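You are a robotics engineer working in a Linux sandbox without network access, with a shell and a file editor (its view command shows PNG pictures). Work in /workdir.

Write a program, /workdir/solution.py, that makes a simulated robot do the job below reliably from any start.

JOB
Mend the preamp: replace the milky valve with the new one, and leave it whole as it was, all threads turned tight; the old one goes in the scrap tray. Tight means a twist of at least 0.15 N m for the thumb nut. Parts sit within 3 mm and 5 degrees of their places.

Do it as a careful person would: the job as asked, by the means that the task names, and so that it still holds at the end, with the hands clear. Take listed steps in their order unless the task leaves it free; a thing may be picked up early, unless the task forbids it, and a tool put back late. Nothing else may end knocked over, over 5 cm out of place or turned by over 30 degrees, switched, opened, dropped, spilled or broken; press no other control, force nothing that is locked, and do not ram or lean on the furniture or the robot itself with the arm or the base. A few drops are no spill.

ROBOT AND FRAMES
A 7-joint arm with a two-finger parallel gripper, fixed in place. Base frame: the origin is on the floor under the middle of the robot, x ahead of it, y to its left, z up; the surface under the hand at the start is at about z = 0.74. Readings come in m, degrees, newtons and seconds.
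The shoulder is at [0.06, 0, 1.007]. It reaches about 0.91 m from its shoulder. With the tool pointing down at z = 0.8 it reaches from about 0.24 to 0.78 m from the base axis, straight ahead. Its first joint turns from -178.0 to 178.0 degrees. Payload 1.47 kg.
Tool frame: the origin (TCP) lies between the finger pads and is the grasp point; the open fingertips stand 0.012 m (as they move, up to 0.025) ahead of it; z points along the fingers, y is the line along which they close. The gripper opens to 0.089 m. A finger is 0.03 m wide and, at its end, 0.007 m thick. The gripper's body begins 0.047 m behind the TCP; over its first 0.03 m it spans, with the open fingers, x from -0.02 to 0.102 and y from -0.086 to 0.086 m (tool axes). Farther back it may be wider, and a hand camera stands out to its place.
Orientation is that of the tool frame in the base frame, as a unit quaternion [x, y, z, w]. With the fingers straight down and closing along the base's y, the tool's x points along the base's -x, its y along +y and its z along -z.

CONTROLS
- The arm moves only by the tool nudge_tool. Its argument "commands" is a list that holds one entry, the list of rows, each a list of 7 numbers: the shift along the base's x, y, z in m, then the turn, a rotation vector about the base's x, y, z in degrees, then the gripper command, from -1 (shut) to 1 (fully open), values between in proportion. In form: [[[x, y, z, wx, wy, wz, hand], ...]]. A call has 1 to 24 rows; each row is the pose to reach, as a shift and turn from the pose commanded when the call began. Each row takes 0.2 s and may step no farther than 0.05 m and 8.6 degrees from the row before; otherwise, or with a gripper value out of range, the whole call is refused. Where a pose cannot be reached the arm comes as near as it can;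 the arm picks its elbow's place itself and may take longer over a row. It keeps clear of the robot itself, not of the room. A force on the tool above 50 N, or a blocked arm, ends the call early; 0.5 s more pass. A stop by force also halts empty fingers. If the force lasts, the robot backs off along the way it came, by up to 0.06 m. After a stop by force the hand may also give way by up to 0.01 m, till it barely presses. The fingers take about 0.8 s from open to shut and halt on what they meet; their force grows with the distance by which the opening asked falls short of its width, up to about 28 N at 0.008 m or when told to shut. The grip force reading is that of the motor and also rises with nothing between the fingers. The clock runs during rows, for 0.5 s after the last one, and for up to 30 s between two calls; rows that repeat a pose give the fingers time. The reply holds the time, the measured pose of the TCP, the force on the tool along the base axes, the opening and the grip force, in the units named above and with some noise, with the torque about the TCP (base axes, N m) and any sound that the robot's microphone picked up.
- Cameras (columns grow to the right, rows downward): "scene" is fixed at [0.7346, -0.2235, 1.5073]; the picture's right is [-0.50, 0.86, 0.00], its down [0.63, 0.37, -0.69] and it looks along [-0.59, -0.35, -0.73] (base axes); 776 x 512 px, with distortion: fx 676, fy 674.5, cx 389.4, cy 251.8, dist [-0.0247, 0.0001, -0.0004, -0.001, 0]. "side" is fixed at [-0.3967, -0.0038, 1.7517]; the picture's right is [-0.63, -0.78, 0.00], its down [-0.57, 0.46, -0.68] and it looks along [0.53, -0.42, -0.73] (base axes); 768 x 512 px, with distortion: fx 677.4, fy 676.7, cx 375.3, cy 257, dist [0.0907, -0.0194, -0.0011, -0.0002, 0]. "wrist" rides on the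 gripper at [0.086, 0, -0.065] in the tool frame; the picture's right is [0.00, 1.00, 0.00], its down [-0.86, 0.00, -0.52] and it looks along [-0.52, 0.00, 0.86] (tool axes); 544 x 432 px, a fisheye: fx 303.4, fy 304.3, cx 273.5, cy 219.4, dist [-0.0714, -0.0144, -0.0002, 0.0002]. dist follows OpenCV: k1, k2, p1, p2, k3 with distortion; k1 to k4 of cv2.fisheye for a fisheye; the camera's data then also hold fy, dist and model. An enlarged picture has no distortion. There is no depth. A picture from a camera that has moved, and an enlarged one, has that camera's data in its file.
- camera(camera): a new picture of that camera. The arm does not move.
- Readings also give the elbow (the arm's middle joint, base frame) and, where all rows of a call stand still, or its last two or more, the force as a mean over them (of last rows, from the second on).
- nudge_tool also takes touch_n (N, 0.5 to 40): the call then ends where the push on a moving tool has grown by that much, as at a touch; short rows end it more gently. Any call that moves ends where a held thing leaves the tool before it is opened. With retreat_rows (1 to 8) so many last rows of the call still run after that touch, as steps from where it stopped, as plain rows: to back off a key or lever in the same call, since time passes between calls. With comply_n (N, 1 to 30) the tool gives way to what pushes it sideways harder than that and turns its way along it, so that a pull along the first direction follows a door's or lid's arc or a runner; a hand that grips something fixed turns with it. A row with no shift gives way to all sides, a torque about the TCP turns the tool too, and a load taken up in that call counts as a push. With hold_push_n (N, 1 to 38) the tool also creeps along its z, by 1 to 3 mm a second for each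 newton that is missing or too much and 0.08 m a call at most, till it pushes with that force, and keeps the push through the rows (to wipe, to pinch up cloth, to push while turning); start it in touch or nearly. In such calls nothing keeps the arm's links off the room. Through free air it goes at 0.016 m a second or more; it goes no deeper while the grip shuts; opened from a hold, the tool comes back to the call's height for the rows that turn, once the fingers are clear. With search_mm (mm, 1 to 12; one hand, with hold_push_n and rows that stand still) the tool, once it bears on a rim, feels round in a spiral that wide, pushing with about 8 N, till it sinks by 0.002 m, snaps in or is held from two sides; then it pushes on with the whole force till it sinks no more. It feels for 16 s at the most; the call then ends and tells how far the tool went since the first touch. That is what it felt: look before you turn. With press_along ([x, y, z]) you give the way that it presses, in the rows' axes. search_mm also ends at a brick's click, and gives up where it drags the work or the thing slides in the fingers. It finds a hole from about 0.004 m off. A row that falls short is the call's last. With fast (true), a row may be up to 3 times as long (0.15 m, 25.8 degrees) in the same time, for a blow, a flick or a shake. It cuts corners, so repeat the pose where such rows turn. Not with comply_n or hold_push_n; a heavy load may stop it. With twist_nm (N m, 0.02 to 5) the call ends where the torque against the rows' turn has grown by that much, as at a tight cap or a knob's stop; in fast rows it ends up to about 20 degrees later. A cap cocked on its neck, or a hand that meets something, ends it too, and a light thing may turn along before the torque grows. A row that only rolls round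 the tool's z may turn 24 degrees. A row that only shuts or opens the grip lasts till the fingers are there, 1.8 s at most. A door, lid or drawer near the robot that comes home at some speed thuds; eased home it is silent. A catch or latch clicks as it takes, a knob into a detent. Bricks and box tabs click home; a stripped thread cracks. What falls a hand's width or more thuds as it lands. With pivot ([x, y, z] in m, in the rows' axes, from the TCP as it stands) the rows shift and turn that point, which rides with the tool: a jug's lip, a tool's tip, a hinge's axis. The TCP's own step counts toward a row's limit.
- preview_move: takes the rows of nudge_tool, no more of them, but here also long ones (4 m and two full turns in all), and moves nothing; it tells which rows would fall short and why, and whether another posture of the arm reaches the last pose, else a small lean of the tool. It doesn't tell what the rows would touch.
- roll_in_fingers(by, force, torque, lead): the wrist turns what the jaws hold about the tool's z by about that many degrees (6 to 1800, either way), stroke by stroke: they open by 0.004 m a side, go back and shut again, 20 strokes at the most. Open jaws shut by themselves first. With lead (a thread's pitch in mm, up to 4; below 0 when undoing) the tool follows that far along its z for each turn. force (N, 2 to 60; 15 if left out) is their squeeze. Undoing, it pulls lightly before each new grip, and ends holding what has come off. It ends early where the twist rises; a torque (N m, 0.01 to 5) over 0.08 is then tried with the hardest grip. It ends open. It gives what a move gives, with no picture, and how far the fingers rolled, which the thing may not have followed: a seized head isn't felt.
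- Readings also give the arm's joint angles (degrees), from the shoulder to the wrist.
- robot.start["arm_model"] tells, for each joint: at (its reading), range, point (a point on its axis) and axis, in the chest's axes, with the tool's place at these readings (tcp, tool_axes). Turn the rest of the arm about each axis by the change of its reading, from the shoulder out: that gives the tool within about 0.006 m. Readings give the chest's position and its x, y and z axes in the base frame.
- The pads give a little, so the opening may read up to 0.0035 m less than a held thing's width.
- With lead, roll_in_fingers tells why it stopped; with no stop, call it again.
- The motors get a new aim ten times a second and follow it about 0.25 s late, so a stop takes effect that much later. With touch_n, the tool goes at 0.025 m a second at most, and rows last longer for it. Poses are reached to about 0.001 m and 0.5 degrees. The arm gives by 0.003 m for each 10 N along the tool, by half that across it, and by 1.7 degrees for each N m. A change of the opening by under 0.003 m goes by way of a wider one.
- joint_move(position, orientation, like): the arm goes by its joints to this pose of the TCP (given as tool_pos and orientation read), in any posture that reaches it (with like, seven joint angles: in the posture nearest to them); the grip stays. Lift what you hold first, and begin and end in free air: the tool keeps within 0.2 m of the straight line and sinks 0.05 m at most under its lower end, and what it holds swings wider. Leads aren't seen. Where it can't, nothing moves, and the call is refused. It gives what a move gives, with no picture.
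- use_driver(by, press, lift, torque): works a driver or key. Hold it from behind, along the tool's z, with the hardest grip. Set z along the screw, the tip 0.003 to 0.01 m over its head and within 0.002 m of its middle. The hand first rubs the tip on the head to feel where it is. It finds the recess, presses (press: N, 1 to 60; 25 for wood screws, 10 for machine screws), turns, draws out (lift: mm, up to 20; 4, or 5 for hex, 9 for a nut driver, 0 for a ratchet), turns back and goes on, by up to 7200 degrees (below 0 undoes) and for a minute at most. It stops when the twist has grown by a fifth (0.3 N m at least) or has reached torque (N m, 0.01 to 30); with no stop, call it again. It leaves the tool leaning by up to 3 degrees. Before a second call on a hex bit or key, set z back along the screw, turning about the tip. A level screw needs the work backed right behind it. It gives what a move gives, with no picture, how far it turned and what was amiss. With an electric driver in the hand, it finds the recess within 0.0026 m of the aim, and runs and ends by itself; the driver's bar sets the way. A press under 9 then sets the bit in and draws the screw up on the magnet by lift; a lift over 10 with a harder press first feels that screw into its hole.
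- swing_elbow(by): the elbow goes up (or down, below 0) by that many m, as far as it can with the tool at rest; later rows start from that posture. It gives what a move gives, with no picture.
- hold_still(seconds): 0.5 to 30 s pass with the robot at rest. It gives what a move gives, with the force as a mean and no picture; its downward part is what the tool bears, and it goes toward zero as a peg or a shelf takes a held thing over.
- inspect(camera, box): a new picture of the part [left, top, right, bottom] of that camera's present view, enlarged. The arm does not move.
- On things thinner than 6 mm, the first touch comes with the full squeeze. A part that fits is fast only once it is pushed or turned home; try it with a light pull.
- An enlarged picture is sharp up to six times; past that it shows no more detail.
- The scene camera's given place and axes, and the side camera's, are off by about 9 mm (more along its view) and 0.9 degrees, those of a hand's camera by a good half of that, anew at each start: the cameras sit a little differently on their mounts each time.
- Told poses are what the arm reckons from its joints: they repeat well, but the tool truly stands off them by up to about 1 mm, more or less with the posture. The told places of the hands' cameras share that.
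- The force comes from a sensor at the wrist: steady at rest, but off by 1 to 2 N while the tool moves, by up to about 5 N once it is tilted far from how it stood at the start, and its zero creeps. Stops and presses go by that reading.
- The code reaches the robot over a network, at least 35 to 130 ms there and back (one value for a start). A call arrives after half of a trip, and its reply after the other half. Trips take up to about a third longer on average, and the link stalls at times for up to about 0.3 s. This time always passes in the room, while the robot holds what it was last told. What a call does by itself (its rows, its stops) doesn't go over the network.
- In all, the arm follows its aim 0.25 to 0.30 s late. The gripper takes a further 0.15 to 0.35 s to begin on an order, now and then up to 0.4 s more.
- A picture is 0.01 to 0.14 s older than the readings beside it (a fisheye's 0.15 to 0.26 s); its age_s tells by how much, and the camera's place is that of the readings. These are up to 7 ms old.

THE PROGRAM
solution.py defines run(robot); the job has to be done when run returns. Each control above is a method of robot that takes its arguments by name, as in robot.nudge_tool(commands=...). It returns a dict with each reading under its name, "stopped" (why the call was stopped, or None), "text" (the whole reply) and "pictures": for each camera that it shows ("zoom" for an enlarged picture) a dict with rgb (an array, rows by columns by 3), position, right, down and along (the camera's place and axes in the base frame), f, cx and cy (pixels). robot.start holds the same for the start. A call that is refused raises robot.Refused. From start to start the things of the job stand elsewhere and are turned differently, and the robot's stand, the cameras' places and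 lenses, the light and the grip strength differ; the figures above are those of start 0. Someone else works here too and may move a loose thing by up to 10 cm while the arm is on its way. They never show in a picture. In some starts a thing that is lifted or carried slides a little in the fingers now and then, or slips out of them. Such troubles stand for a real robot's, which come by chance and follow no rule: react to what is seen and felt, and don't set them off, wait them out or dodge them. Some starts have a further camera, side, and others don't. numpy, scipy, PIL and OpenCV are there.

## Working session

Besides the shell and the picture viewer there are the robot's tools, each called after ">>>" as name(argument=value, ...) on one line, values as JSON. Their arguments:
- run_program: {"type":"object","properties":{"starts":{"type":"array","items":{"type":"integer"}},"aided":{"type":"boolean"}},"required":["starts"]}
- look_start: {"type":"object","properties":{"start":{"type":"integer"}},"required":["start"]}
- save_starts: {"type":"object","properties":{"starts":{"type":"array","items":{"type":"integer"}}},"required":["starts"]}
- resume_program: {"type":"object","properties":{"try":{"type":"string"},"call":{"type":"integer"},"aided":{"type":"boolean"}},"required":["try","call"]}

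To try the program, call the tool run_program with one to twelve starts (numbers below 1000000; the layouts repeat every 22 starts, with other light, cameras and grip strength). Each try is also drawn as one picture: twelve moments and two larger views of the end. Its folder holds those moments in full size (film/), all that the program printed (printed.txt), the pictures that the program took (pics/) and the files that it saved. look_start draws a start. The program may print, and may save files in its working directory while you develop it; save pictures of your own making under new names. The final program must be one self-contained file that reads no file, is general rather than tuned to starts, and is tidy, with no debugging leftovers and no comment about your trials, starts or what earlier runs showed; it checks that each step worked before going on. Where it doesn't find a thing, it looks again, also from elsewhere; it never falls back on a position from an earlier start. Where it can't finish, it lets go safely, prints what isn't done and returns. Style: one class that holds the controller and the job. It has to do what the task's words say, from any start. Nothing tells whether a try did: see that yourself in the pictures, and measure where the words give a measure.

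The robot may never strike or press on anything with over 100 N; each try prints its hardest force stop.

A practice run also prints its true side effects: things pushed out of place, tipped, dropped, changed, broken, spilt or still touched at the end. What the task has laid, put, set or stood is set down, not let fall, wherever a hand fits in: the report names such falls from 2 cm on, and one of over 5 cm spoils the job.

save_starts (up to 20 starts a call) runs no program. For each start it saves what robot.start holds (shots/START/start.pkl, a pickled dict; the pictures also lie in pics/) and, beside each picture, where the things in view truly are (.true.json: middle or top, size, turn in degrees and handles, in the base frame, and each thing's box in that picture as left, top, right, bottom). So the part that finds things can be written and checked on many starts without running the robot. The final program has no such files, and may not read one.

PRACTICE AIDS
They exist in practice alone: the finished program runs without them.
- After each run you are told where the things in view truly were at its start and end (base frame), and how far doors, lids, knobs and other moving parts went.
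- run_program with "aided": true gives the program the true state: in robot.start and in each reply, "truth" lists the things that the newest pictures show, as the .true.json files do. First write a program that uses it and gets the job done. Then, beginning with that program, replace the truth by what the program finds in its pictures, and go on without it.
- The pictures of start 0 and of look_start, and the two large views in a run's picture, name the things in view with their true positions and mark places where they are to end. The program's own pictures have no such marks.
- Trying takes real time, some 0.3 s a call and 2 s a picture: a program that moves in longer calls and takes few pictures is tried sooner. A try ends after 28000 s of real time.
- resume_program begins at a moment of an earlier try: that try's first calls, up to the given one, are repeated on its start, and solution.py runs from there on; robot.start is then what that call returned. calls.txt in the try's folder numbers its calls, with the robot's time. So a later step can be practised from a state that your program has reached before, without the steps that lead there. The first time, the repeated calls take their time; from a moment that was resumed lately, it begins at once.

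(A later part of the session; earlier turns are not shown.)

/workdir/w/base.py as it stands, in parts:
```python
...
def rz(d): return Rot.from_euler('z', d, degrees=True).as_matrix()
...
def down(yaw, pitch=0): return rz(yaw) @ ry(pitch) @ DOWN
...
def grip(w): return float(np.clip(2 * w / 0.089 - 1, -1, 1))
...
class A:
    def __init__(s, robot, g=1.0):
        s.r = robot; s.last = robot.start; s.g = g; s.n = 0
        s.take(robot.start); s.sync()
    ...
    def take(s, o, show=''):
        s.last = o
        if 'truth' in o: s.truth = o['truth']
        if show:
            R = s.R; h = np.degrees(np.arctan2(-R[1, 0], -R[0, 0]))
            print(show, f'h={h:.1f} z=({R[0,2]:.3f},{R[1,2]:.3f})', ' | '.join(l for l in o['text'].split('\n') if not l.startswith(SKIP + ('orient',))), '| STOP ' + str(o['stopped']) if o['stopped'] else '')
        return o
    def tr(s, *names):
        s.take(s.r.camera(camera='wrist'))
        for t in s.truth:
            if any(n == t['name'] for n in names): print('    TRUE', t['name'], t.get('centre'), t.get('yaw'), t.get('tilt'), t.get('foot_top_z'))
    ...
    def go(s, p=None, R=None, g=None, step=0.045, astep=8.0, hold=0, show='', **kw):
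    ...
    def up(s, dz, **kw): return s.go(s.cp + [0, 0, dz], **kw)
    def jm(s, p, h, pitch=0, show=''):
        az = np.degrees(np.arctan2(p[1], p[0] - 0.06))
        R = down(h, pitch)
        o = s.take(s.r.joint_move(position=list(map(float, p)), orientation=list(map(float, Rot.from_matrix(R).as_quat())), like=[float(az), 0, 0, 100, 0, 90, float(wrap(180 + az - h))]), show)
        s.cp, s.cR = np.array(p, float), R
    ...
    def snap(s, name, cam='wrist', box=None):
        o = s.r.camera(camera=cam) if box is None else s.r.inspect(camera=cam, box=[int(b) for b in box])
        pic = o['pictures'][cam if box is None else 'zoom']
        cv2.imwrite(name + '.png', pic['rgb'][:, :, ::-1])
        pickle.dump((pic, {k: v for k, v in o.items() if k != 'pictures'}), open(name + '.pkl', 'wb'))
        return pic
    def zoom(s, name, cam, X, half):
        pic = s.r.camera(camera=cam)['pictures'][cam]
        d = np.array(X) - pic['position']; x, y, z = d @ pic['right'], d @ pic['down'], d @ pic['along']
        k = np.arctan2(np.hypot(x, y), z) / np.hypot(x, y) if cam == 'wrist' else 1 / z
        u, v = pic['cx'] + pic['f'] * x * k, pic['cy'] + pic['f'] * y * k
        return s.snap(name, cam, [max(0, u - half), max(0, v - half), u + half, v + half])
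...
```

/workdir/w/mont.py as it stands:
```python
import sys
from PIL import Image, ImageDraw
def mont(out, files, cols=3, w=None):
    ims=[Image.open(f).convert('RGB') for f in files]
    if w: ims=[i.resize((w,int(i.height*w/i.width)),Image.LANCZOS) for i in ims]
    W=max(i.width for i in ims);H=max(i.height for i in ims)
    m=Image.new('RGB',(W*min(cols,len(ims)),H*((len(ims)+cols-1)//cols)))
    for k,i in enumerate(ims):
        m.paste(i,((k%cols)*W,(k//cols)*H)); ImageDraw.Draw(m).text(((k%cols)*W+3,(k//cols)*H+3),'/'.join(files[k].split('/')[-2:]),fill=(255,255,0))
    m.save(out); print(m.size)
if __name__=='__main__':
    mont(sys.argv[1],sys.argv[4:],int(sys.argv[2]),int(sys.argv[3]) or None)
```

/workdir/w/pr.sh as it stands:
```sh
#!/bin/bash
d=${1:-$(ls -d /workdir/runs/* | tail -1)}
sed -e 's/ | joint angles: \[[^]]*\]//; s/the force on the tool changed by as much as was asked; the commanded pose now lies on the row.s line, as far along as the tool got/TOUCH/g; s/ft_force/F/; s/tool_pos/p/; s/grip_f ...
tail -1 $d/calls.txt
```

>>> run_program(starts=[0], aided=true)

```text
start 0: the program ran to its end; ended at 169 s after 88 calls; force stops 0; side effects: none; picture: runs/006_start0/film.png
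truly, at the start (base frame, m): valve guard middle [0.195, -0.506, 0.859], turned -180.0 degrees; thumb nut middle [0.263, -0.506, 0.892], turned -180.0 degrees; thumb nut middle [0.127, -0.506, 0.892], turned -180.0 degrees; valve middle [0.221, -0.506, 0.828], turned -180.0 degrees; new valve middle [0.077, -0.345, 0.782], turned 108.0 degrees; milky valve middle [0.169, -0.506, 0.828], turned -180.0 degrees; scrap tray top [0.385, -0.537, 0.744], turned -167.0 degrees
truly, at the end (base frame, m): valve guard middle [0.29, -0.33, 0.764], turned 180.0 degrees; thumb nut middle [0.25, -0.41, 0.748], turned -93.0 degrees; thumb nut middle [0.31, -0.41, 0.748], turned -76.0 degrees; valve middle [0.221, -0.506, 0.828], turned -180.0 degrees; new valve middle [0.077, -0.345, 0.782], turned 108.0 degrees; milky valve middle [0.169, -0.506, 0.828], turned -180.0 degrees; scrap tray top [0.385, -0.537, 0.744], turned -167.0 degrees; valve preamp middle [0.195, -0.53, 0.817], turned -180.0 degrees; preamp gain knob middle [0.131, -0.463, 0.764], turned to -140.0 degrees (shut -140.0, open 140.0); valve holder middle [-0.007, -0.445, 0.751], turned -149.0 degrees; scrap tray middle [0.385, -0.537, 0.754], turned -167.0 degrees; pop shield middle [-0.13, -0.535, 0.869], turned -130.0 degrees; leaflet middle [0.205, -0.843, 0.873], turned 178.0 degrees; shield holder middle [-0.13, -0.535, 0.752], turned -130.0 degrees; stand stem middle [-0.16, -0.445, 0.78], turned 180.0 degrees; yellow synth lead middle [0.501, -0.515, 0.743]
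truly, parts that move: preamp gain knob turns from -140 (shut) to 140 (open) degrees: -140 at the start, -140 to -140 on the way, -140 at the end; red power switch turns from -14 (shut) to 14 (open) degrees: -14 at the start, -14 to -14 on the way, -14 at the end
ool got
open h=-179.8 z=(0.006,0.000) clock: 146.4 | tool_pos: [0.3096, -0.4101, 0.7676] | ft_force: [-0.1, -0.2, 0.0] | mean force: [-0.06, -0.07, 0.25] | moment: [0.03, -0.01, 0.01] | opening: 0.04 | grip_force: 0.1 | joint angles: [-71.5, 21.6, 12.6, 126.4, -8.1, 32.7, -53.2] 
    TRUE thumb nut [0.25, -0.41, 0.748] -93.0 0 [0.74, 0.756]
    TRUE thumb nut [0.31, -0.41, 0.748] -76.0 0 [0.74, 0.756]
at guard h=179.8 z=(-0.006,0.000) clock: 152.5 | tool_pos: [0.1953, -0.5058, 0.8878] | ft_force: [-0.1, -0.1, 0.1] | moment: [0.02, -0.02, 0.01] | opening: 0.0751 | grip_force: 0.1 | joint angles: [-81.2, 15.1, 6.8, 111.6, -2.6, 53.5, -72.9] 
shut h=179.8 z=(-0.006,-0.002) clock: 154.3 | tool_pos: [0.1955, -0.5058, 0.8887] | ft_force: [0.1, -0.3, 0.2] | mean force: [-0.15, -0.11, 0.16] | moment: [0.05, -0.05, 0.02] | opening: 0.052 | grip_force: 27.8 | joint angles: [-81.2, 15.0, 6.8, 111.6, -2.5, 53.5, -72.9] 
lift h=179.8 z=(-0.006,-0.002) clock: 155.8 | tool_pos: [0.196, -0.506, 0.9027] | ft_force: [0.1, -0.2, -1.2] | moment: [0.04, 0.01, 0.0] | opening: 0.052 | grip_force: 28.0 | joint angles: [-81.1, 14.0, 6.7, 110.5, -2.3, 55.6, -73.0] 
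lift h=179.7 z=(-0.006,-0.002) clock: 157.2 | tool_pos: [0.1951, -0.5056, 0.9724] | ft_force: [0.1, -0.3, -1.5] | moment: [0.05, 0.01, 0.01] | opening: 0.052 | grip_force: 27.7 | joint angles: [-80.6, 10.1, 6.1, 103.8, -1.5, 66.2, -73.7] 
    TRUE valve guard [0.195, -0.506, 0.944] 180.0 0 [0.919, 0.968]
    TRUE valve [0.221, -0.506, 0.828] -180.0 0 [0.786, 0.871]
    TRUE milky valve [0.169, -0.506, 0.828] -180.0 0 [0.786, 0.871]
set h=179.8 z=(-0.006,-0.004) clock: 162.2 | tool_pos: [0.2908, -0.3298, 0.7935] | ft_force: [-0.2, 0.1, 0.8] | moment: [-0.02, 0.02, -0.03] | opening: 0.052 | grip_force: 28.1 | joint angles: [-70.4, 6.2, 15.2, 142.7, -3.8, 31.4, -51.8] | stopped in row 5: the force on the tool changed by as much as was asked; the commanded pose now lies on the row's line, as far along as the tool got | STOP stopped in row 5: the force on the tool changed by as much as was asked; the commanded pose now lies on the row's line, as far along as the tool got
open h=179.8 z=(-0.006,-0.004) clock: 163.6 | tool_pos: [0.2908, -0.3298, 0.7936] | ft_force: [-0.1, -0.4, 0.1] | mean force: [-0.09, 0.0, 0.26] | moment: [0.05, -0.02, 0.01] | opening: 0.0751 | grip_force: 0.1 | joint angles: [-70.4, 6.2, 15.2, 142.7, -3.8, 31.4, -51.8] 
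    TRUE valve guard [0.29, -0.33, 0.764] 180.0 0 [0.74, 0.789]
real 322.70766973495483
```

```bash
cd /workdir; d=$(ls -d runs/* | tail -1); w/pr.sh | grep -v '^back'; cd $d; python3 ../../w/mont.py ../../w/m.png 3 500 nut1.png g0.png g1.png g2.png g2s.png g4.png m0.png m0z.png m0s.png
```

```text
jm h=-53.2 z=(-0.004,0.006) clock: 3.1 | p: [0.2621, -0.5063, 0.9991] | F: [-0.4, -0.1, 0.2] | moment: [-0.01, -0.03, 0.01] | opening: 0.0364 | gf: 0.2 
down h=-53.2 z=(0.001,0.002) clock: 4.2 | p: [0.263, -0.5056, 0.9115] | F: [-0.1, 0.1, 0.1] | moment: [0.0, -0.01, 0.0] | opening: 0.0364 | gf: 0.0 
undo h=-77.2 z=(0.001,0.002) clock: 8.8 | p: [0.2629, -0.506, 0.9123] | F: [0.7, -1.9, -6.7] | moment: [-0.07, 0.01, 0.03] | opening: 0.0248 | gf: 27.6 
   lag 0.002946666666666653
undo h=-77.2 z=(0.000,-0.003) clock: 17.6 | p: [0.2629, -0.506, 0.913] | F: [0.6, -2.2, -6.5] | moment: [-0.06, -0.01, 0.03] | opening: 0.0244 | gf: 27.6 
   lag 0.0029933333333332923
undo h=-77.1 z=(0.003,0.000) clock: 26.2 | p: [0.2629, -0.5061, 0.9139] | F: [0.7, -2.3, -6.5] | moment: [-0.05, -0.03, 0.02] | opening: 0.024 | gf: 27.9 
   lag 0.0028399999999999537
undo h=-77.1 z=(-0.002,0.001) clock: 35.0 | p: [0.2629, -0.5061, 0.9144] | F: [1.1, -2.6, -5.2] | moment: [-0.06, -0.01, 0.0] | opening: 0.0248 | gf: 27.8 
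   lag 0.003086666666666682
undo h=-76.9 z=(0.000,0.000) clock: 43.8 | p: [0.2628, -0.5063, 0.9149] | F: [1.3, -2.5, -5.3] | moment: [-0.09, 0.03, -0.02] | opening: 0.0244 | gf: 27.8 
   lag 0.0033333333333332993
undo h=-77.2 z=(0.003,-0.002) clock: 52.6 | p: [0.263, -0.5062, 0.9161] | F: [0.7, -1.5, -4.8] | moment: [-0.03, 0.04, 0.02] | opening: 0.024 | gf: 28.4 
   lag 0.0028799999999999937
undo h=-77.1 z=(0.002,-0.001) clock: 61.3 | p: [0.263, -0.5058, 0.9193] | F: [0.1, -0.1, -0.7] | moment: [0.02, 0.01, -0.01] | opening: 0.0248 | gf: 27.4 
   lag 0.0004266666666666863
    TRUE thumb nut [0.263, -0.505, 0.9] 10.0 0 [0.891, 0.908]
    TRUE thumb nut [0.127, -0.506, 0.892] -180.0 0 [0.884, 0.9]
real 114.49055099487305
lift h=-77.2 z=(0.003,-0.002) clock: 62.5 | p: [0.2629, -0.506, 0.9316] | F: [0.2, -0.1, -0.6] | moment: [0.01, 0.03, -0.01] | opening: 0.0248 | gf: 27.5 
set h=-179.9 z=(-0.002,-0.002) clock: 69.1 | p: [0.2498, -0.4097, 0.7678] | F: [0.4, -0.1, 0.6] | moment: [0.02, 0.07, 0.01] | opening: 0.0248 | gf: 27.8 | stopped in row 4: TOUCH | STOP stopped in row 4: TOUCH
open h=-179.9 z=(-0.002,-0.002) clock: 70.3 | p: [0.2498, -0.4097, 0.7678] | F: [-0.2, 0.0, 0.0] | mean force: [0.19, -0.08, 0.19] | moment: [0.0, -0.02, 0.0] | opening: 0.0396 | gf: 0.1 
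    TRUE thumb nut [0.25, -0.41, 0.748] -93.0 0 [0.74, 0.756]
    TRUE thumb nut [0.127, -0.506, 0.892] -180.0 0 [0.884, 0.9]
jm h=-67.6 z=(-0.001,-0.002) clock: 79.5 | p: [0.1267, -0.5064, 0.9998] | F: [0.3, -0.1, 0.0] | moment: [0.01, 0.04, 0.0] | opening: 0.0355 | gf: 0.1 
down h=-67.4 z=(0.000,0.000) clock: 80.5 | p: [0.128, -0.5057, 0.912] | F: [0.3, -0.3, 0.2] | moment: [0.03, 0.02, 0.01] | opening: 0.0355 | gf: 0.1 
refused row 2 steps farther than a row can; nothing moved
undo h=-91.3 z=(-0.001,0.001) clock: 85.0 | p: [0.1268, -0.5057, 0.9122] | F: [0.3, -2.8, -5.5] | moment: [-0.07, 0.03, -0.02] | opening: 0.024 | gf: 28.2 
   lag 0.003046666666666642
refused row 2 steps farther than a row can; nothing moved
undo h=-91.5 z=(0.003,-0.000) clock: 93.6 | p: [0.1267, -0.5059, 0.9127] | F: [0.1, -2.7, -4.9] | moment: [-0.05, 0.01, 0.01] | opening: 0.0244 | gf: 28.4 
   lag 0.0032933333333333703
refused row 2 steps farther than a row can; nothing moved
undo h=-91.5 z=(-0.000,-0.003) clock: 102.2 | p: [0.127, -0.5058, 0.9139] | F: [0.2, -1.6, -4.6] | moment: [-0.01, 0.01, 0.03] | opening: 0.0248 | gf: 28.1 
   lag 0.0028399999999999537
refused row 2 steps farther than a row can; nothing moved
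undo h=-91.7 z=(0.001,0.001) clock: 110.8 | p: [0.1269, -0.5056, 0.9141] | F: [0.1, -2.2, -6.6] | moment: [-0.06, 0.0, 0.03] | opening: 0.024 | gf: 27.7 
   lag 0.003386666666666649
refused row 2 steps farther than a row can; nothing moved
undo h=-91.6 z=(0.004,0.001) clock: 119.5 | p: [0.1267, -0.5059, 0.915] | F: [0.1, -2.5, -6.6] | moment: [-0.01, 0.0, 0.02] | opening: 0.0244 | gf: 28.5 
   lag 0.0032333333333333103
refused row 2 steps farther than a row can; nothing moved
undo h=-91.5 z=(-0.000,-0.003) clock: 128.2 | p: [0.1268, -0.5057, 0.9157] | F: [-0.1, -2.8, -5.4] | moment: [-0.07, -0.03, -0.02] | opening: 0.0248 | gf: 27.7 
   lag 0.0032800000000000606
refused row 2 steps farther than a row can; nothing moved
undo h=-91.5 z=(0.001,-0.004) clock: 137.2 | p: [0.1267, -0.5059, 0.9188] | F: [-0.1, -0.1, -0.2] | moment: [0.03, -0.02, 0.0] | opening: 0.024 | gf: 27.5 
   lag 0.0009266666666667422
    TRUE thumb nut [0.25, -0.41, 0.748] -93.0 0 [0.74, 0.756]
    TRUE thumb nut [0.127, -0.505, 0.899] 13.0 0 [0.891, 0.907]
real 249.11881494522095
lift h=-91.5 z=(0.001,-0.004) clock: 138.3 | p: [0.1267, -0.5057, 0.9318] | F: [0.0, 0.1, -0.4] | moment: [-0.01, 0.0, 0.0] | opening: 0.024 | gf: 27.2 
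set h=-179.8 z=(0.006,0.000) clock: 145.2 | p: [0.3096, -0.4101, 0.7676] | F: [-0.2, 0.3, 0.4] | moment: [-0.01, -0.04, 0.0] | opening: 0.024 | gf: 27.9 | stopped in row 4: TOUCH | STOP stopped in row 4: TOUCH
open h=-179.8 z=(0.006,0.000) clock: 146.4 | p: [0.3096, -0.4101, 0.7676] | F: [-0.1, -0.2, 0.0] | mean force: [-0.06, -0.07, 0.25] | moment: [0.03, -0.01, 0.01] | opening: 0.04 | gf: 0.1 
    TRUE thumb nut [0.25, -0.41, 0.748] -93.0 0 [0.74, 0.756]
    TRUE thumb nut [0.31, -0.41, 0.748] -76.0 0 [0.74, 0.756]
at guard h=179.8 z=(-0.006,0.000) clock: 152.5 | p: [0.1953, -0.5058, 0.8878] | F: [-0.1, -0.1, 0.1] | moment: [0.02, -0.02, 0.01] | opening: 0.0751 | gf: 0.1 
shut h=179.8 z=(-0.006,-0.002) clock: 154.3 | p: [0.1955, -0.5058, 0.8887] | F: [0.1, -0.3, 0.2] | mean force: [-0.15, -0.11, 0.16] | moment: [0.05, -0.05, 0.02] | opening: 0.052 | gf: 27.8 
lift h=179.8 z=(-0.006,-0.002) clock: 155.8 | p: [0.196, -0.506, 0.9027] | F: [0.1, -0.2, -1.2] | moment: [0.04, 0.01, 0.0] | opening: 0.052 | gf: 28.0 
lift h=179.7 z=(-0.006,-0.002) clock: 157.2 | p: [0.1951, -0.5056, 0.9724] | F: [0.1, -0.3, -1.5] | moment: [0.05, 0.01, 0.01] | opening: 0.052 | gf: 27.7 
    TRUE valve guard [0.195, -0.506, 0.944] 180.0 0 [0.919, 0.968]
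    TRUE valve [0.221, -0.506, 0.828] -180.0 0 [0.786, 0.871]
    TRUE milky valve [0.169, -0.506, 0.828] -180.0 0 [0.786, 0.871]
set h=179.8 z=(-0.006,-0.004) clock: 162.2 | p: [0.2908, -0.3298, 0.7935] | F: [-0.2, 0.1, 0.8] | moment: [-0.02, 0.02, -0.03] | opening: 0.052 | gf: 28.1 | stopped in row 5: TOUCH | STOP stopped in row 5: TOUCH
open h=179.8 z=(-0.006,-0.004) clock: 163.6 | p: [0.2908, -0.3298, 0.7936] | F: [-0.1, -0.4, 0.1] | mean force: [-0.09, 0.0, 0.26] | moment: [0.05, -0.02, 0.01] | opening: 0.0751 | gf: 0.1 
    TRUE valve guard [0.29, -0.33, 0.764] 180.0 0 [0.74, 0.789]
real 322.70766973495483
81 168.8 s inspect
(1500, 1500)
```

View /workdir/w/m.png

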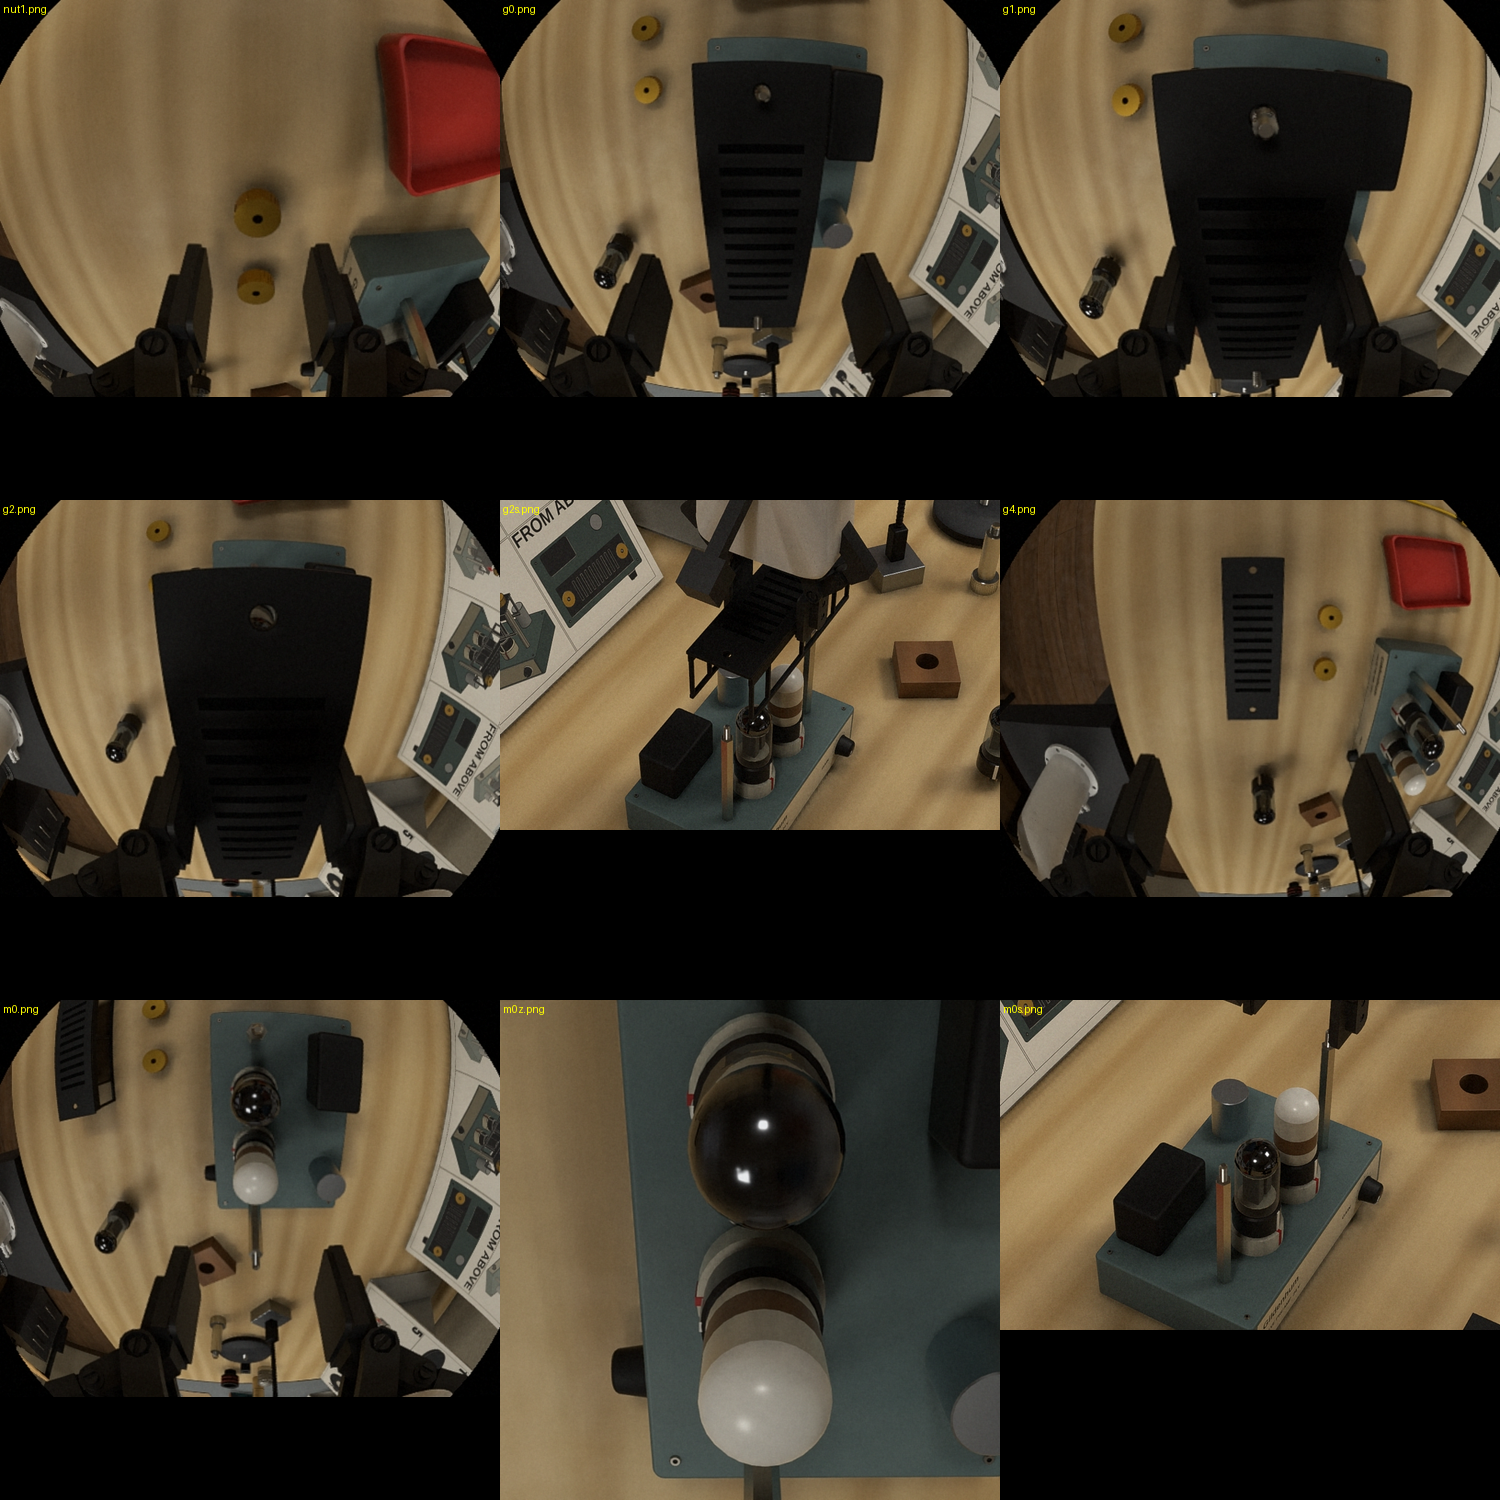

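```bash
cd /workdir; cat w/base.py > solution.py; cat >> solution.py <<'EOF'
import time
def run(robot):
    a = A(robot, grip(0.05)); t0 = time.time()
    G = np.array([0.195, -0.506, 0]); yaw = -180
    L = lambda x, y, z: G + rz(yaw) @ [x, y, z]
    a.go(L(0.026, 0, 0.90), down(180))
    a.go(L(0.026, 0, 0.855), touch_n=4, show='at')
    a.go(g=-1, show='shut'); a.snap('a0'); a.zoom('a0s', 'scene', L(0, 0, 0.86), 80)
    for i in range(8):
        o = a.up(0.003, show='pull')
        if o['ft_force'][2] < -20: break
    a.tr('milky valve', 'valve')
    a.go(L(0.026, 0, 0.98), step=0.02, show='up'); a.snap('a1'); a.zoom('a1z', 'wrist', a.p - [0, 0, 0.03], 80); a.zoom('a1s', 'scene', a.p - [0, 0, 0.03], 40)
    a.go([0.385, -0.537, 0.98])
    a.go([0.385, -0.537, 0.825])
    a.go([0.385, -0.537, 0.80], touch_n=2, step=0.005, show='set')
    a.go(g=grip(0.05), show='open'); a.up(0.06); a.tr('milky valve'); a.snap('a2')
    a.go([0.385, -0.537, 0.97])
    a.go(L(0.026, 0, 0.97), down(-135)); a.go(L(0.026, 0, 0.92)); a.zoom('s0', 'wrist', L(0.026, 0, 0.80), 36); a.snap('s0w')
    a.go(L(0.026, 0, 0.97)); a.go(L(0.026, 0.085, 0.97), down(-90 - 30)); a.zoom('s1', 'wrist', L(0.026, 0, 0.80), 36)
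    print('real', time.time() - t0)
    # new valve: stripe at 18 deg; camera 45 deg from it
    V = np.array([0.077, -0.345, 0])
    hp = 18 + 180 - 45
    a.jm(V + [0, 0, 1.0], hp, show='jm')
    a.go(V + [0, 0, 0.87]); a.zoom('v0', 'wrist', V + [0, 0, 0.78], 60)
    a.go(V + [0, 0, 0.809], show='at')
    a.go(g=-1, show='shut'); a.zoom('v1', 'wrist', V + [0, 0, 0.78], 80)
    a.go(V + [0, 0, 0.98], show='up'); a.zoom('v2', 'wrist', a.p - [0, 0, 0.03], 80)
    a.go(L(0.026, 0, 0.98), down(90 + 180 - 45)); a.tr('new valve')
    a.go(L(0.026, 0, 0.885), show='over'); a.zoom('v3', 'wrist', a.p - [0, 0, 0.03], 80); a.zoom('v3s', 'scene', a.p - [0, 0, 0.05], 40)
    print('real', time.time() - t0)
    for i in range(16):
        o = a.up(-0.002, show='push')
        if o['ft_force'][2] > 22: break
    a.tr('new valve', 'valve')
    a.zoom('v4', 'wrist', a.p - [0, 0, 0.03], 80)
    a.go(g=grip(0.045), show='open'); a.up(0.08); a.tr('new valve', 'valve')
EOF
```

```text
(no output)
```

>>> resume_program(try="006_start0", call=81, aided=true)

```text
start 0: the program crashed; ended at 219 s after 73 calls; force stops 0; side effects: valve new is still touched; picture: runs/007_start0/film.png
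truly, at the start (base frame, m): valve guard middle [0.195, -0.506, 0.859], turned -180.0 degrees; thumb nut middle [0.263, -0.506, 0.892], turned -180.0 degrees; thumb nut middle [0.127, -0.506, 0.892], turned -180.0 degrees; valve middle [0.221, -0.506, 0.828], turned -180.0 degrees; new valve middle [0.077, -0.345, 0.782], turned 108.0 degrees; milky valve middle [0.169, -0.506, 0.828], turned -180.0 degrees; scrap tray top [0.385, -0.537, 0.744], turned -167.0 degrees
truly, at the end (base frame, m): valve guard middle [0.29, -0.33, 0.764], turned 180.0 degrees; thumb nut middle [0.25, -0.41, 0.748], turned -93.0 degrees; thumb nut middle [0.311, -0.41, 0.748], turned -74.0 degrees; valve middle [0.221, -0.506, 0.828], turned 180.0 degrees; new valve middle [0.169, -0.506, 0.828], turned -180.0 degrees; milky valve middle [0.385, -0.536, 0.786], turned -180.0 degrees; scrap tray top [0.385, -0.537, 0.744], turned -167.0 degrees; valve preamp middle [0.195, -0.53, 0.817], turned 180.0 degrees; preamp gain knob middle [0.131, -0.463, 0.764], turned to -140.0 degrees (shut -140.0, open 140.0); valve holder middle [-0.007, -0.445, 0.751], turned -149.0 degrees; scrap tray middle [0.385, -0.537, 0.754], turned -167.0 degrees; pop shield middle [-0.13, -0.535, 0.869], turned -130.0 degrees; shield holder middle [-0.13, -0.535, 0.752], turned -130.0 degrees; leaflet middle [0.205, -0.843, 0.873], turned 178.0 degrees; stand stem middle [-0.16, -0.445, 0.78], turned 180.0 degrees; yellow synth lead middle [0.501, -0.515, 0.743]
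truly, parts that move: preamp gain knob turns from -140 (shut) to 140 (open) degrees: -140 at the start, -140 to -140 on the way, -140 at the end; red power switch turns from -14 (shut) to 14 (open) degrees: -14 at the start, -14 to -14 on the way, -14 at the end; desktop synth cutoff knob turns from -140 (shut) to 140 (open) degrees: 75 at the start, 75 to 75 on the way, 75 at the end
, 0.0] | moment: [-0.01, -0.02, 0.02] | opening: 0.0288 | grip_force: 27.9 | joint angles: [-47.7, 18.5, -32.4, 114.0, 12.7, 51.0, -131.6] 
push h=-135.2 z=(0.002,0.001) clock: 214.4 | tool_pos: [0.1688, -0.5064, 0.8645] | ft_force: [0.1, -0.1, -0.5] | moment: [0.03, 0.01, 0.01] | opening: 0.0288 | grip_force: 27.9 | joint angles: [-47.8, 18.7, -32.3, 114.1, 12.8, 50.7, -131.7] 
push h=-135.2 z=(0.002,0.001) clock: 215.2 | tool_pos: [0.169, -0.5063, 0.8633] | ft_force: [-0.1, -0.3, -0.2] | moment: [0.05, -0.02, 0.01] | opening: 0.0288 | grip_force: 28.1 | joint angles: [-47.8, 18.8, -32.2, 114.2, 12.9, 50.5, -131.8] 
push h=-135.2 z=(0.002,0.001) clock: 215.9 | tool_pos: [0.1688, -0.5064, 0.861] | ft_force: [0.1, -0.1, -0.2] | moment: [0.02, 0.01, 0.01] | opening: 0.0288 | grip_force: 28.0 | joint angles: [-47.9, 19.0, -32.2, 114.3, 13.1, 50.2, -131.9] 
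push h=-135.2 z=(-0.001,0.002) clock: 216.7 | tool_pos: [0.1689, -0.5061, 0.8587] | ft_force: [0.0, -0.1, -0.1] | moment: [0.01, 0.0, 0.01] | opening: 0.0288 | grip_force: 28.0 | joint angles: [-48.0, 19.2, -32.1, 114.5, 13.3, 49.9, -132.0] 
push h=-135.2 z=(0.002,0.001) clock: 217.5 | tool_pos: [0.1688, -0.5061, 0.8568] | ft_force: [0.1, -0.2, -0.2] | moment: [0.03, 0.02, 0.02] | opening: 0.0288 | grip_force: 27.6 | joint angles: [-48.0, 19.4, -32.0, 114.6, 13.4, 49.7, -132.1] 
push h=-135.2 z=(0.002,0.001) clock: 218.3 | tool_pos: [0.1688, -0.5062, 0.856] | ft_force: [0.1, -0.3, 1.7] | moment: [0.03, 0.0, 0.01] | opening: 0.0288 | grip_force: 27.5 | joint angles: [-48.1, 19.5, -31.9, 114.7, 13.5, 49.5, -132.2] 
push h=-135.2 z=(0.002,0.001) clock: 219.1 | tool_pos: [0.1688, -0.5057, 0.8549] | ft_force: [-0.5, 1.8, 4.8] | moment: [-0.04, -0.03, 0.03] | opening: 0.0288 | grip_force: 28.2 | joint angles: [-48.1, 19.5, -31.9, 114.8, 13.6, 49.2, -132.2] | heard: snap 
    TRUE valve [0.221, -0.506, 0.828] 180.0 0 [0.786, 0.871]
    TRUE new valve [0.169, -0.506, 0.828] -180.0 0 [0.786, 0.871]
Traceback (most recent call last):
  File "solution.py", line 120, in run
    a.zoom('v4', 'wrist', a.p - [0, 0, 0.03], 80)
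                          ^^^
  File "solution.py", line 30, in p
    def p(s): return np.array(s.last['tool_pos'])
                              ~~~~~~^^^^^^^^^^^^
KeyError: 'tool_pos'
```

```bash
cd /workdir; d=$(ls -d runs/* | tail -1); w/pr.sh | grep -v '^back'; cd $d; python3 ../../w/mont.py ../../w/m.png 4 400 a0s.png a1z.png a1s.png a2.png s0.png s0w.png s1.png v0.png v1.png v2.png v3.png v3s.png
```

```text
at h=179.9 z=(-0.004,-0.002) clock: 170.6 | p: [0.1694, -0.5057, 0.8551] | F: [-0.3, -0.2, 0.1] | moment: [0.03, -0.04, 0.01] | opening: 0.0504 | gf: 0.1 
shut h=179.9 z=(-0.004,-0.004) clock: 172.0 | p: [0.1694, -0.5059, 0.8551] | F: [-0.1, -0.9, 0.3] | mean force: [-0.01, -0.44, 0.27] | moment: [-0.04, -0.03, 0.01] | opening: 0.0283 | gf: 27.6 
pull h=179.8 z=(-0.004,-0.004) clock: 173.1 | p: [0.1694, -0.5059, 0.8551] | F: [0.4, -3.3, -5.0] | moment: [-0.15, -0.03, 0.0] | opening: 0.0283 | gf: 28.3 
pull h=179.9 z=(-0.004,0.000) clock: 173.8 | p: [0.1696, -0.5055, 0.8608] | F: [-0.2, -0.7, -0.3] | moment: [0.02, 0.01, 0.01] | opening: 0.0283 | gf: 27.4 | heard: pop 
pull h=179.9 z=(-0.004,-0.004) clock: 174.6 | p: [0.1694, -0.5052, 0.8638] | F: [-0.2, -0.6, -0.5] | moment: [-0.02, -0.04, 0.01] | opening: 0.0283 | gf: 27.5 
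pull h=179.9 z=(-0.004,-0.004) clock: 175.5 | p: [0.1696, -0.5052, 0.8674] | F: [-0.3, -0.1, -0.3] | moment: [0.01, -0.05, 0.01] | opening: 0.0283 | gf: 28.0 
pull h=179.9 z=(-0.004,-0.002) clock: 176.3 | p: [0.1694, -0.5054, 0.8698] | F: [-0.2, -0.1, -0.3] | moment: [0.02, -0.02, 0.01] | opening: 0.0283 | gf: 27.6 
pull h=179.9 z=(-0.004,-0.002) clock: 177.1 | p: [0.1696, -0.5053, 0.873] | F: [-0.1, 0.2, -0.3] | moment: [-0.03, -0.01, 0.02] | opening: 0.0283 | gf: 27.5 
pull h=179.9 z=(-0.004,-0.002) clock: 177.9 | p: [0.1694, -0.5053, 0.8763] | F: [-0.1, -0.1, -0.2] | moment: [0.02, -0.02, 0.01] | opening: 0.0283 | gf: 27.7 
pull h=179.9 z=(-0.004,-0.004) clock: 178.7 | p: [0.1694, -0.5054, 0.8793] | F: [0.0, 0.0, -0.4] | moment: [-0.01, 0.01, 0.01] | opening: 0.0283 | gf: 27.6 
    TRUE valve [0.221, -0.506, 0.828] 180.0 0 [0.786, 0.871]
    TRUE milky valve [0.169, -0.505, 0.853] -180.0 0 [0.81, 0.895]
up h=179.9 z=(-0.004,-0.002) clock: 180.5 | p: [0.1693, -0.5054, 0.9795] | F: [0.0, 0.1, -0.4] | moment: [-0.01, 0.01, 0.01] | opening: 0.0283 | gf: 27.8 
set h=-180.0 z=(0.000,0.000) clock: 185.4 | p: [0.3855, -0.536, 0.8132] | F: [-0.1, -0.3, 0.6] | moment: [0.06, 0.0, 0.01] | opening: 0.0283 | gf: 27.8 | stopped in row 4: TOUCH | STOP stopped in row 4: TOUCH
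open h=-180.0 z=(0.000,0.000) clock: 186.6 | p: [0.3855, -0.536, 0.8131] | F: [-0.2, -0.1, 0.3] | mean force: [-0.12, -0.1, 0.38] | moment: [0.01, -0.03, 0.01] | opening: 0.0499 | gf: 0.1 
    TRUE milky valve [0.385, -0.536, 0.786] -180.0 0 [0.744, 0.829]
real 44.051607847213745
jm h=152.7 z=(0.004,-0.001) clock: 196.9 | p: [0.0769, -0.3446, 1.0001] | F: [0.0, -0.1, -0.1] | moment: [0.01, 0.0, 0.01] | opening: 0.0499 | gf: 0.1 
at h=152.8 z=(0.001,0.004) clock: 199.2 | p: [0.077, -0.3446, 0.8093] | F: [0.0, 0.2, 0.5] | moment: [-0.03, 0.01, 0.0] | opening: 0.0499 | gf: 0.0 
shut h=152.8 z=(-0.000,-0.002) clock: 200.9 | p: [0.0766, -0.3448, 0.8093] | F: [-0.2, 0.0, 0.4] | mean force: [-0.09, 0.01, 0.33] | moment: [0.0, -0.04, 0.02] | opening: 0.0288 | gf: 28.0 
up h=152.8 z=(-0.002,-0.001) clock: 202.5 | p: [0.0768, -0.345, 0.9795] | F: [0.0, -0.2, -0.3] | moment: [0.03, 0.0, 0.01] | opening: 0.0288 | gf: 28.0 
    TRUE new valve [0.169, -0.506, 0.953] -180.0 1 [0.91, 0.996]
over h=-135.3 z=(0.002,0.001) clock: 206.2 | p: [0.1686, -0.5067, 0.8849] | F: [-0.1, 0.0, -0.1] | moment: [-0.01, -0.01, 0.02] | opening: 0.0288 | gf: 28.0 
real 70.04491686820984
push h=-135.2 z=(-0.001,0.002) clock: 207.4 | p: [0.1687, -0.5062, 0.8828] | F: [0.0, 0.0, -0.1] | moment: [0.02, 0.01, 0.01] | opening: 0.0288 | gf: 27.7 
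push h=-135.2 z=(-0.001,0.002) clock: 208.2 | p: [0.1687, -0.5062, 0.8806] | F: [0.0, 0.0, -0.5] | moment: [0.01, 0.0, 0.01] | opening: 0.0288 | gf: 27.4 
push h=-135.2 z=(-0.001,0.002) clock: 209.0 | p: [0.1688, -0.5061, 0.8793] | F: [-0.1, -0.2, -0.2] | moment: [0.03, -0.01, 0.01] | opening: 0.0288 | gf: 27.4 
push h=-135.2 z=(-0.001,0.002) clock: 209.7 | p: [0.1687, -0.5064, 0.8768] | F: [-0.4, -0.1, -0.3] | moment: [0.02, -0.07, 0.01] | opening: 0.0288 | gf: 28.1 
push h=-135.2 z=(-0.001,0.002) clock: 210.5 | p: [0.1688, -0.5065, 0.8744] | F: [-0.2, 0.0, -0.1] | moment: [-0.01, -0.03, 0.01] | opening: 0.0288 | gf: 27.6 
push h=-135.2 z=(-0.001,0.002) clock: 211.3 | p: [0.1688, -0.5064, 0.8734] | F: [0.2, 0.2, -0.3] | moment: [-0.02, 0.01, 0.02] | opening: 0.0288 | gf: 28.0 
push h=-135.2 z=(-0.001,0.002) clock: 212.1 | p: [0.1684, -0.5063, 0.8713] | F: [0.0, 0.0, -0.1] | moment: [0.02, 0.0, 0.01] | opening: 0.0288 | gf: 27.8 
push h=-135.2 z=(-0.001,0.002) clock: 212.8 | p: [0.1686, -0.5065, 0.8691] | F: [-0.1, 0.3, -0.2] | moment: [-0.04, -0.02, 0.01] | opening: 0.0288 | gf: 28.1 
push h=-135.2 z=(-0.001,0.002) clock: 213.6 | p: [0.1687, -0.5065, 0.8667] | F: [-0.1, 0.1, 0.0] | moment: [-0.01, -0.02, 0.02] | opening: 0.0288 | gf: 27.9 
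push h=-135.2 z=(0.002,0.001) clock: 214.4 | p: [0.1688, -0.5064, 0.8645] | F: [0.1, -0.1, -0.5] | moment: [0.03, 0.01, 0.01] | opening: 0.0288 | gf: 27.9 
push h=-135.2 z=(0.002,0.001) clock: 215.2 | p: [0.169, -0.5063, 0.8633] | F: [-0.1, -0.3, -0.2] | moment: [0.05, -0.02, 0.01] | opening: 0.0288 | gf: 28.1 
push h=-135.2 z=(0.002,0.001) clock: 215.9 | p: [0.1688, -0.5064, 0.861] | F: [0.1, -0.1, -0.2] | moment: [0.02, 0.01, 0.01] | opening: 0.0288 | gf: 28.0 
push h=-135.2 z=(-0.001,0.002) clock: 216.7 | p: [0.1689, -0.5061, 0.8587] | F: [0.0, -0.1, -0.1] | moment: [0.01, 0.0, 0.01] | opening: 0.0288 | gf: 28.0 
push h=-135.2 z=(0.002,0.001) clock: 217.5 | p: [0.1688, -0.5061, 0.8568] | F: [0.1, -0.2, -0.2] | moment: [0.03, 0.02, 0.02] | opening: 0.0288 | gf: 27.6 
push h=-135.2 z=(0.002,0.001) clock: 218.3 | p: [0.1688, -0.5062, 0.856] | F: [0.1, -0.3, 1.7] | moment: [0.03, 0.0, 0.01] | opening: 0.0288 | gf: 27.5 
push h=-135.2 z=(0.002,0.001) clock: 219.1 | p: [0.1688, -0.5057, 0.8549] | F: [-0.5, 1.8, 4.8] | moment: [-0.04, -0.03, 0.03] | opening: 0.0288 | gf: 28.2 | heard: snap 
    TRUE valve [0.221, -0.506, 0.828] 180.0 0 [0.786, 0.871]
    TRUE new valve [0.169, -0.506, 0.828] -180.0 0 [0.786, 0.871]
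Traceback (most recent call last):
  File "solution.py", line 120, in run
    a.zoom('v4', 'wrist', a.p - [0, 0, 0.03], 80)
                          ^^^
  File "solution.py", line 30, in p
    def p(s): return np.array(s.last['p'])
                              ~~~~~~^^^^^^^^^^^^
KeyError: 'p'
154 219.2 s camera
(1600, 1200)
```

View /workdir/w/m.png

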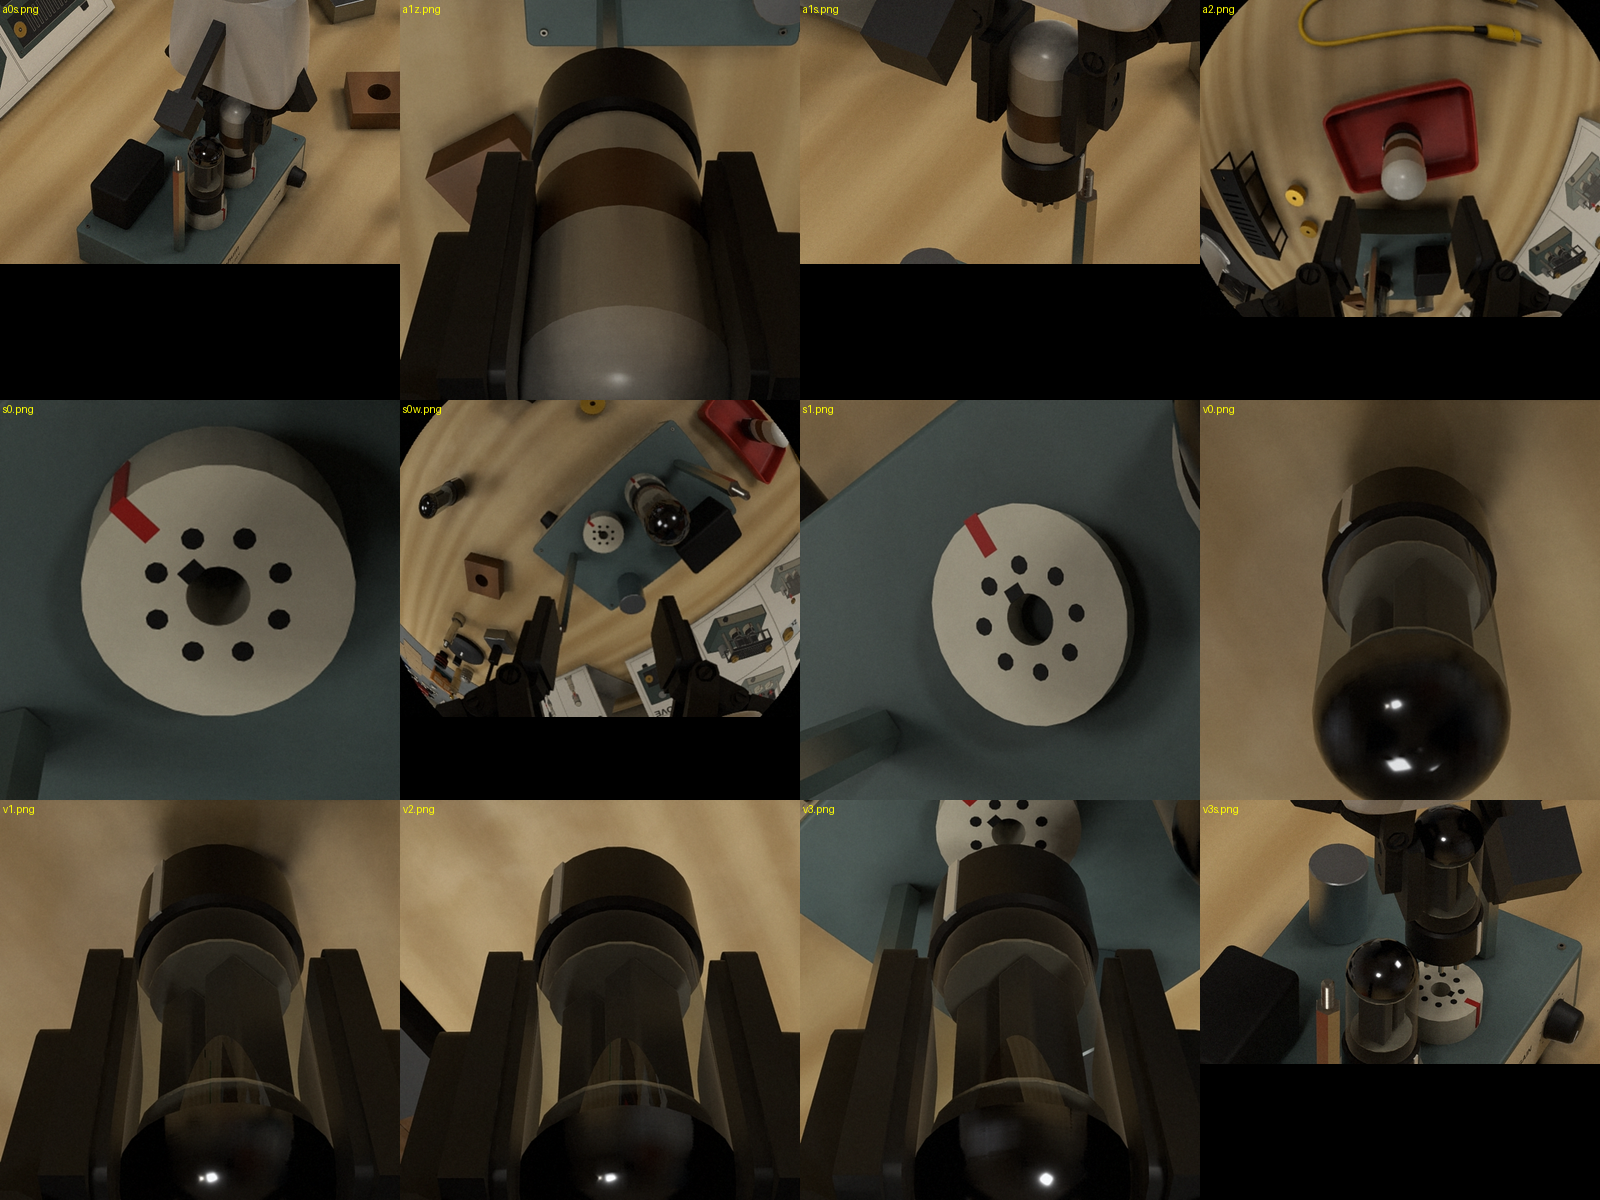

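```bash
cd /workdir; python3 - <<'EOF'
s=open('w/base.py').read()
s=s.replace("        s.last = o\n","        if 'tool_pos' in o: s.last = o\n")
s=s.replace("s.r = robot; s.last = robot.start; s.g = g; s.n = 0","s.r = robot; s.last = robot.start if 'tool_pos' in robot.start else robot.hold_still(seconds=0.5); s.g = g; s.n = 0")
open('w/base.py','w').write(s)
EOF
cat w/base.py > solution.py; cat >> solution.py <<'EOF'
import time
def run(robot):
    a = A(robot, -1); t0 = time.time()
    G = np.array([0.195, -0.506, 0]); yaw = -180
    L = lambda x, y, z: G + rz(yaw) @ [x, y, z]
    h0 = 90 + 180 - 45
    a.up(0.02, step=0.005, show='out')
    for dx, dy, dh in [(1, 0, 0), (0, 1.5, 0), (-2.5, 0, 0), (0, 0, 5), (0, 0, -9), (0, 0, 15), (0, 0, 0)]:
        a.go(L(0.026 + dx / 1000, dy / 1000, 0.874), down(h0 + dh))
        o = a.go(L(0.026 + dx / 1000, dy / 1000, 0.850), step=0.003, touch_n=9, show=f'try {dx} {dy} {dh}')
        a.tr('new valve')
        if (dx, dy, dh) != (0, 0, 0): a.go([*a.cp[:2], 0.874], step=0.006, show='   out')
    a.go(g=grip(0.045), show='open'); a.up(0.08); a.tr('new valve', 'valve')
    a.go([0.29, -0.33, 0.97], down(180), g=grip(0.075))
    a.go([0.29, -0.33, 0.7935]); a.go(g=-1, show='shut')
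    a.go([0.29, -0.33, 0.97]); a.go(L(0, 0, 0.97)); a.go(L(0, 0, 0.905)); a.snap('g0')
    for dx, dy, dh in [(1, 0, 0), (0, 1.5, 0), (-2.5, 0, 0), (0, 0, 1.0), (0, 0, -2), (0, 0, 0)]:
        a.go(L(dx / 1000, dy / 1000, 0.903), down(180 + dh))
        o = a.go(L(dx / 1000, dy / 1000, 0.885), step=0.003, touch_n=5, show=f'guard {dx} {dy} {dh}')
        a.tr('valve guard')
        if (dx, dy, dh) != (0, 0, 0): a.go([*a.cp[:2], 0.903], step=0.006)
    a.go(g=grip(0.075), show='open'); a.up(0.06, g=grip(0.075)); a.tr('valve guard')
    a.go([0.25, -0.41, 0.95], down(180), g=grip(0.04))
    a.go([0.25, -0.41, 0.7678]); a.go(g=-1, show='shut'); a.go([0.25, -0.41, 0.94])
    a.go(L(-0.068, 0, 0.94), down(180 + 100), show='over')
    for dx, dy in [(1, 0), (0, 1.5), (-2.5, 0), (0, 0)]:
        a.go(L(-0.068 + dx / 1000, dy / 1000, 0.926))
        o = a.go(L(-0.068 + dx / 1000, dy / 1000, 0.91), step=0.003, touch_n=5, show=f'nut {dx} {dy}')
        a.tr('thumb nut')
        if (dx, dy) != (0, 0): a.go([*a.cp[:2], 0.926], step=0.006)
    print('real', time.time() - t0)
    S = 336; n = 14
    a.up(-0.001, show='press')
    for i in range(9):
        dz = 0.0008 * S / 360
        rows = [(0, 0, -1)] + [(-dz * k / n, -S * k / n, -1) for k in range(1, n + 1)]
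        h = a.h
        o = a.rows(rows, show='do', twist_nm=0.1)
        a.tr('thumb nut')
        if o['stopped']: break
        g = grip(0.034)
        a.rows([(0, 0, g)] + [(0.001 * (i == 0), S * k / n, g) for k in range(1, n + 1)], show='back')
    print('real', time.time() - t0)
    for i in range(8):
        o = a.rows([(0, -3, -1)] + [(0, -3, -1)] * 2, show='tight')
        if abs(o['moment'][2]) > 0.3: break
    a.tr('thumb nut')
EOF
```

```text
(no output)
```

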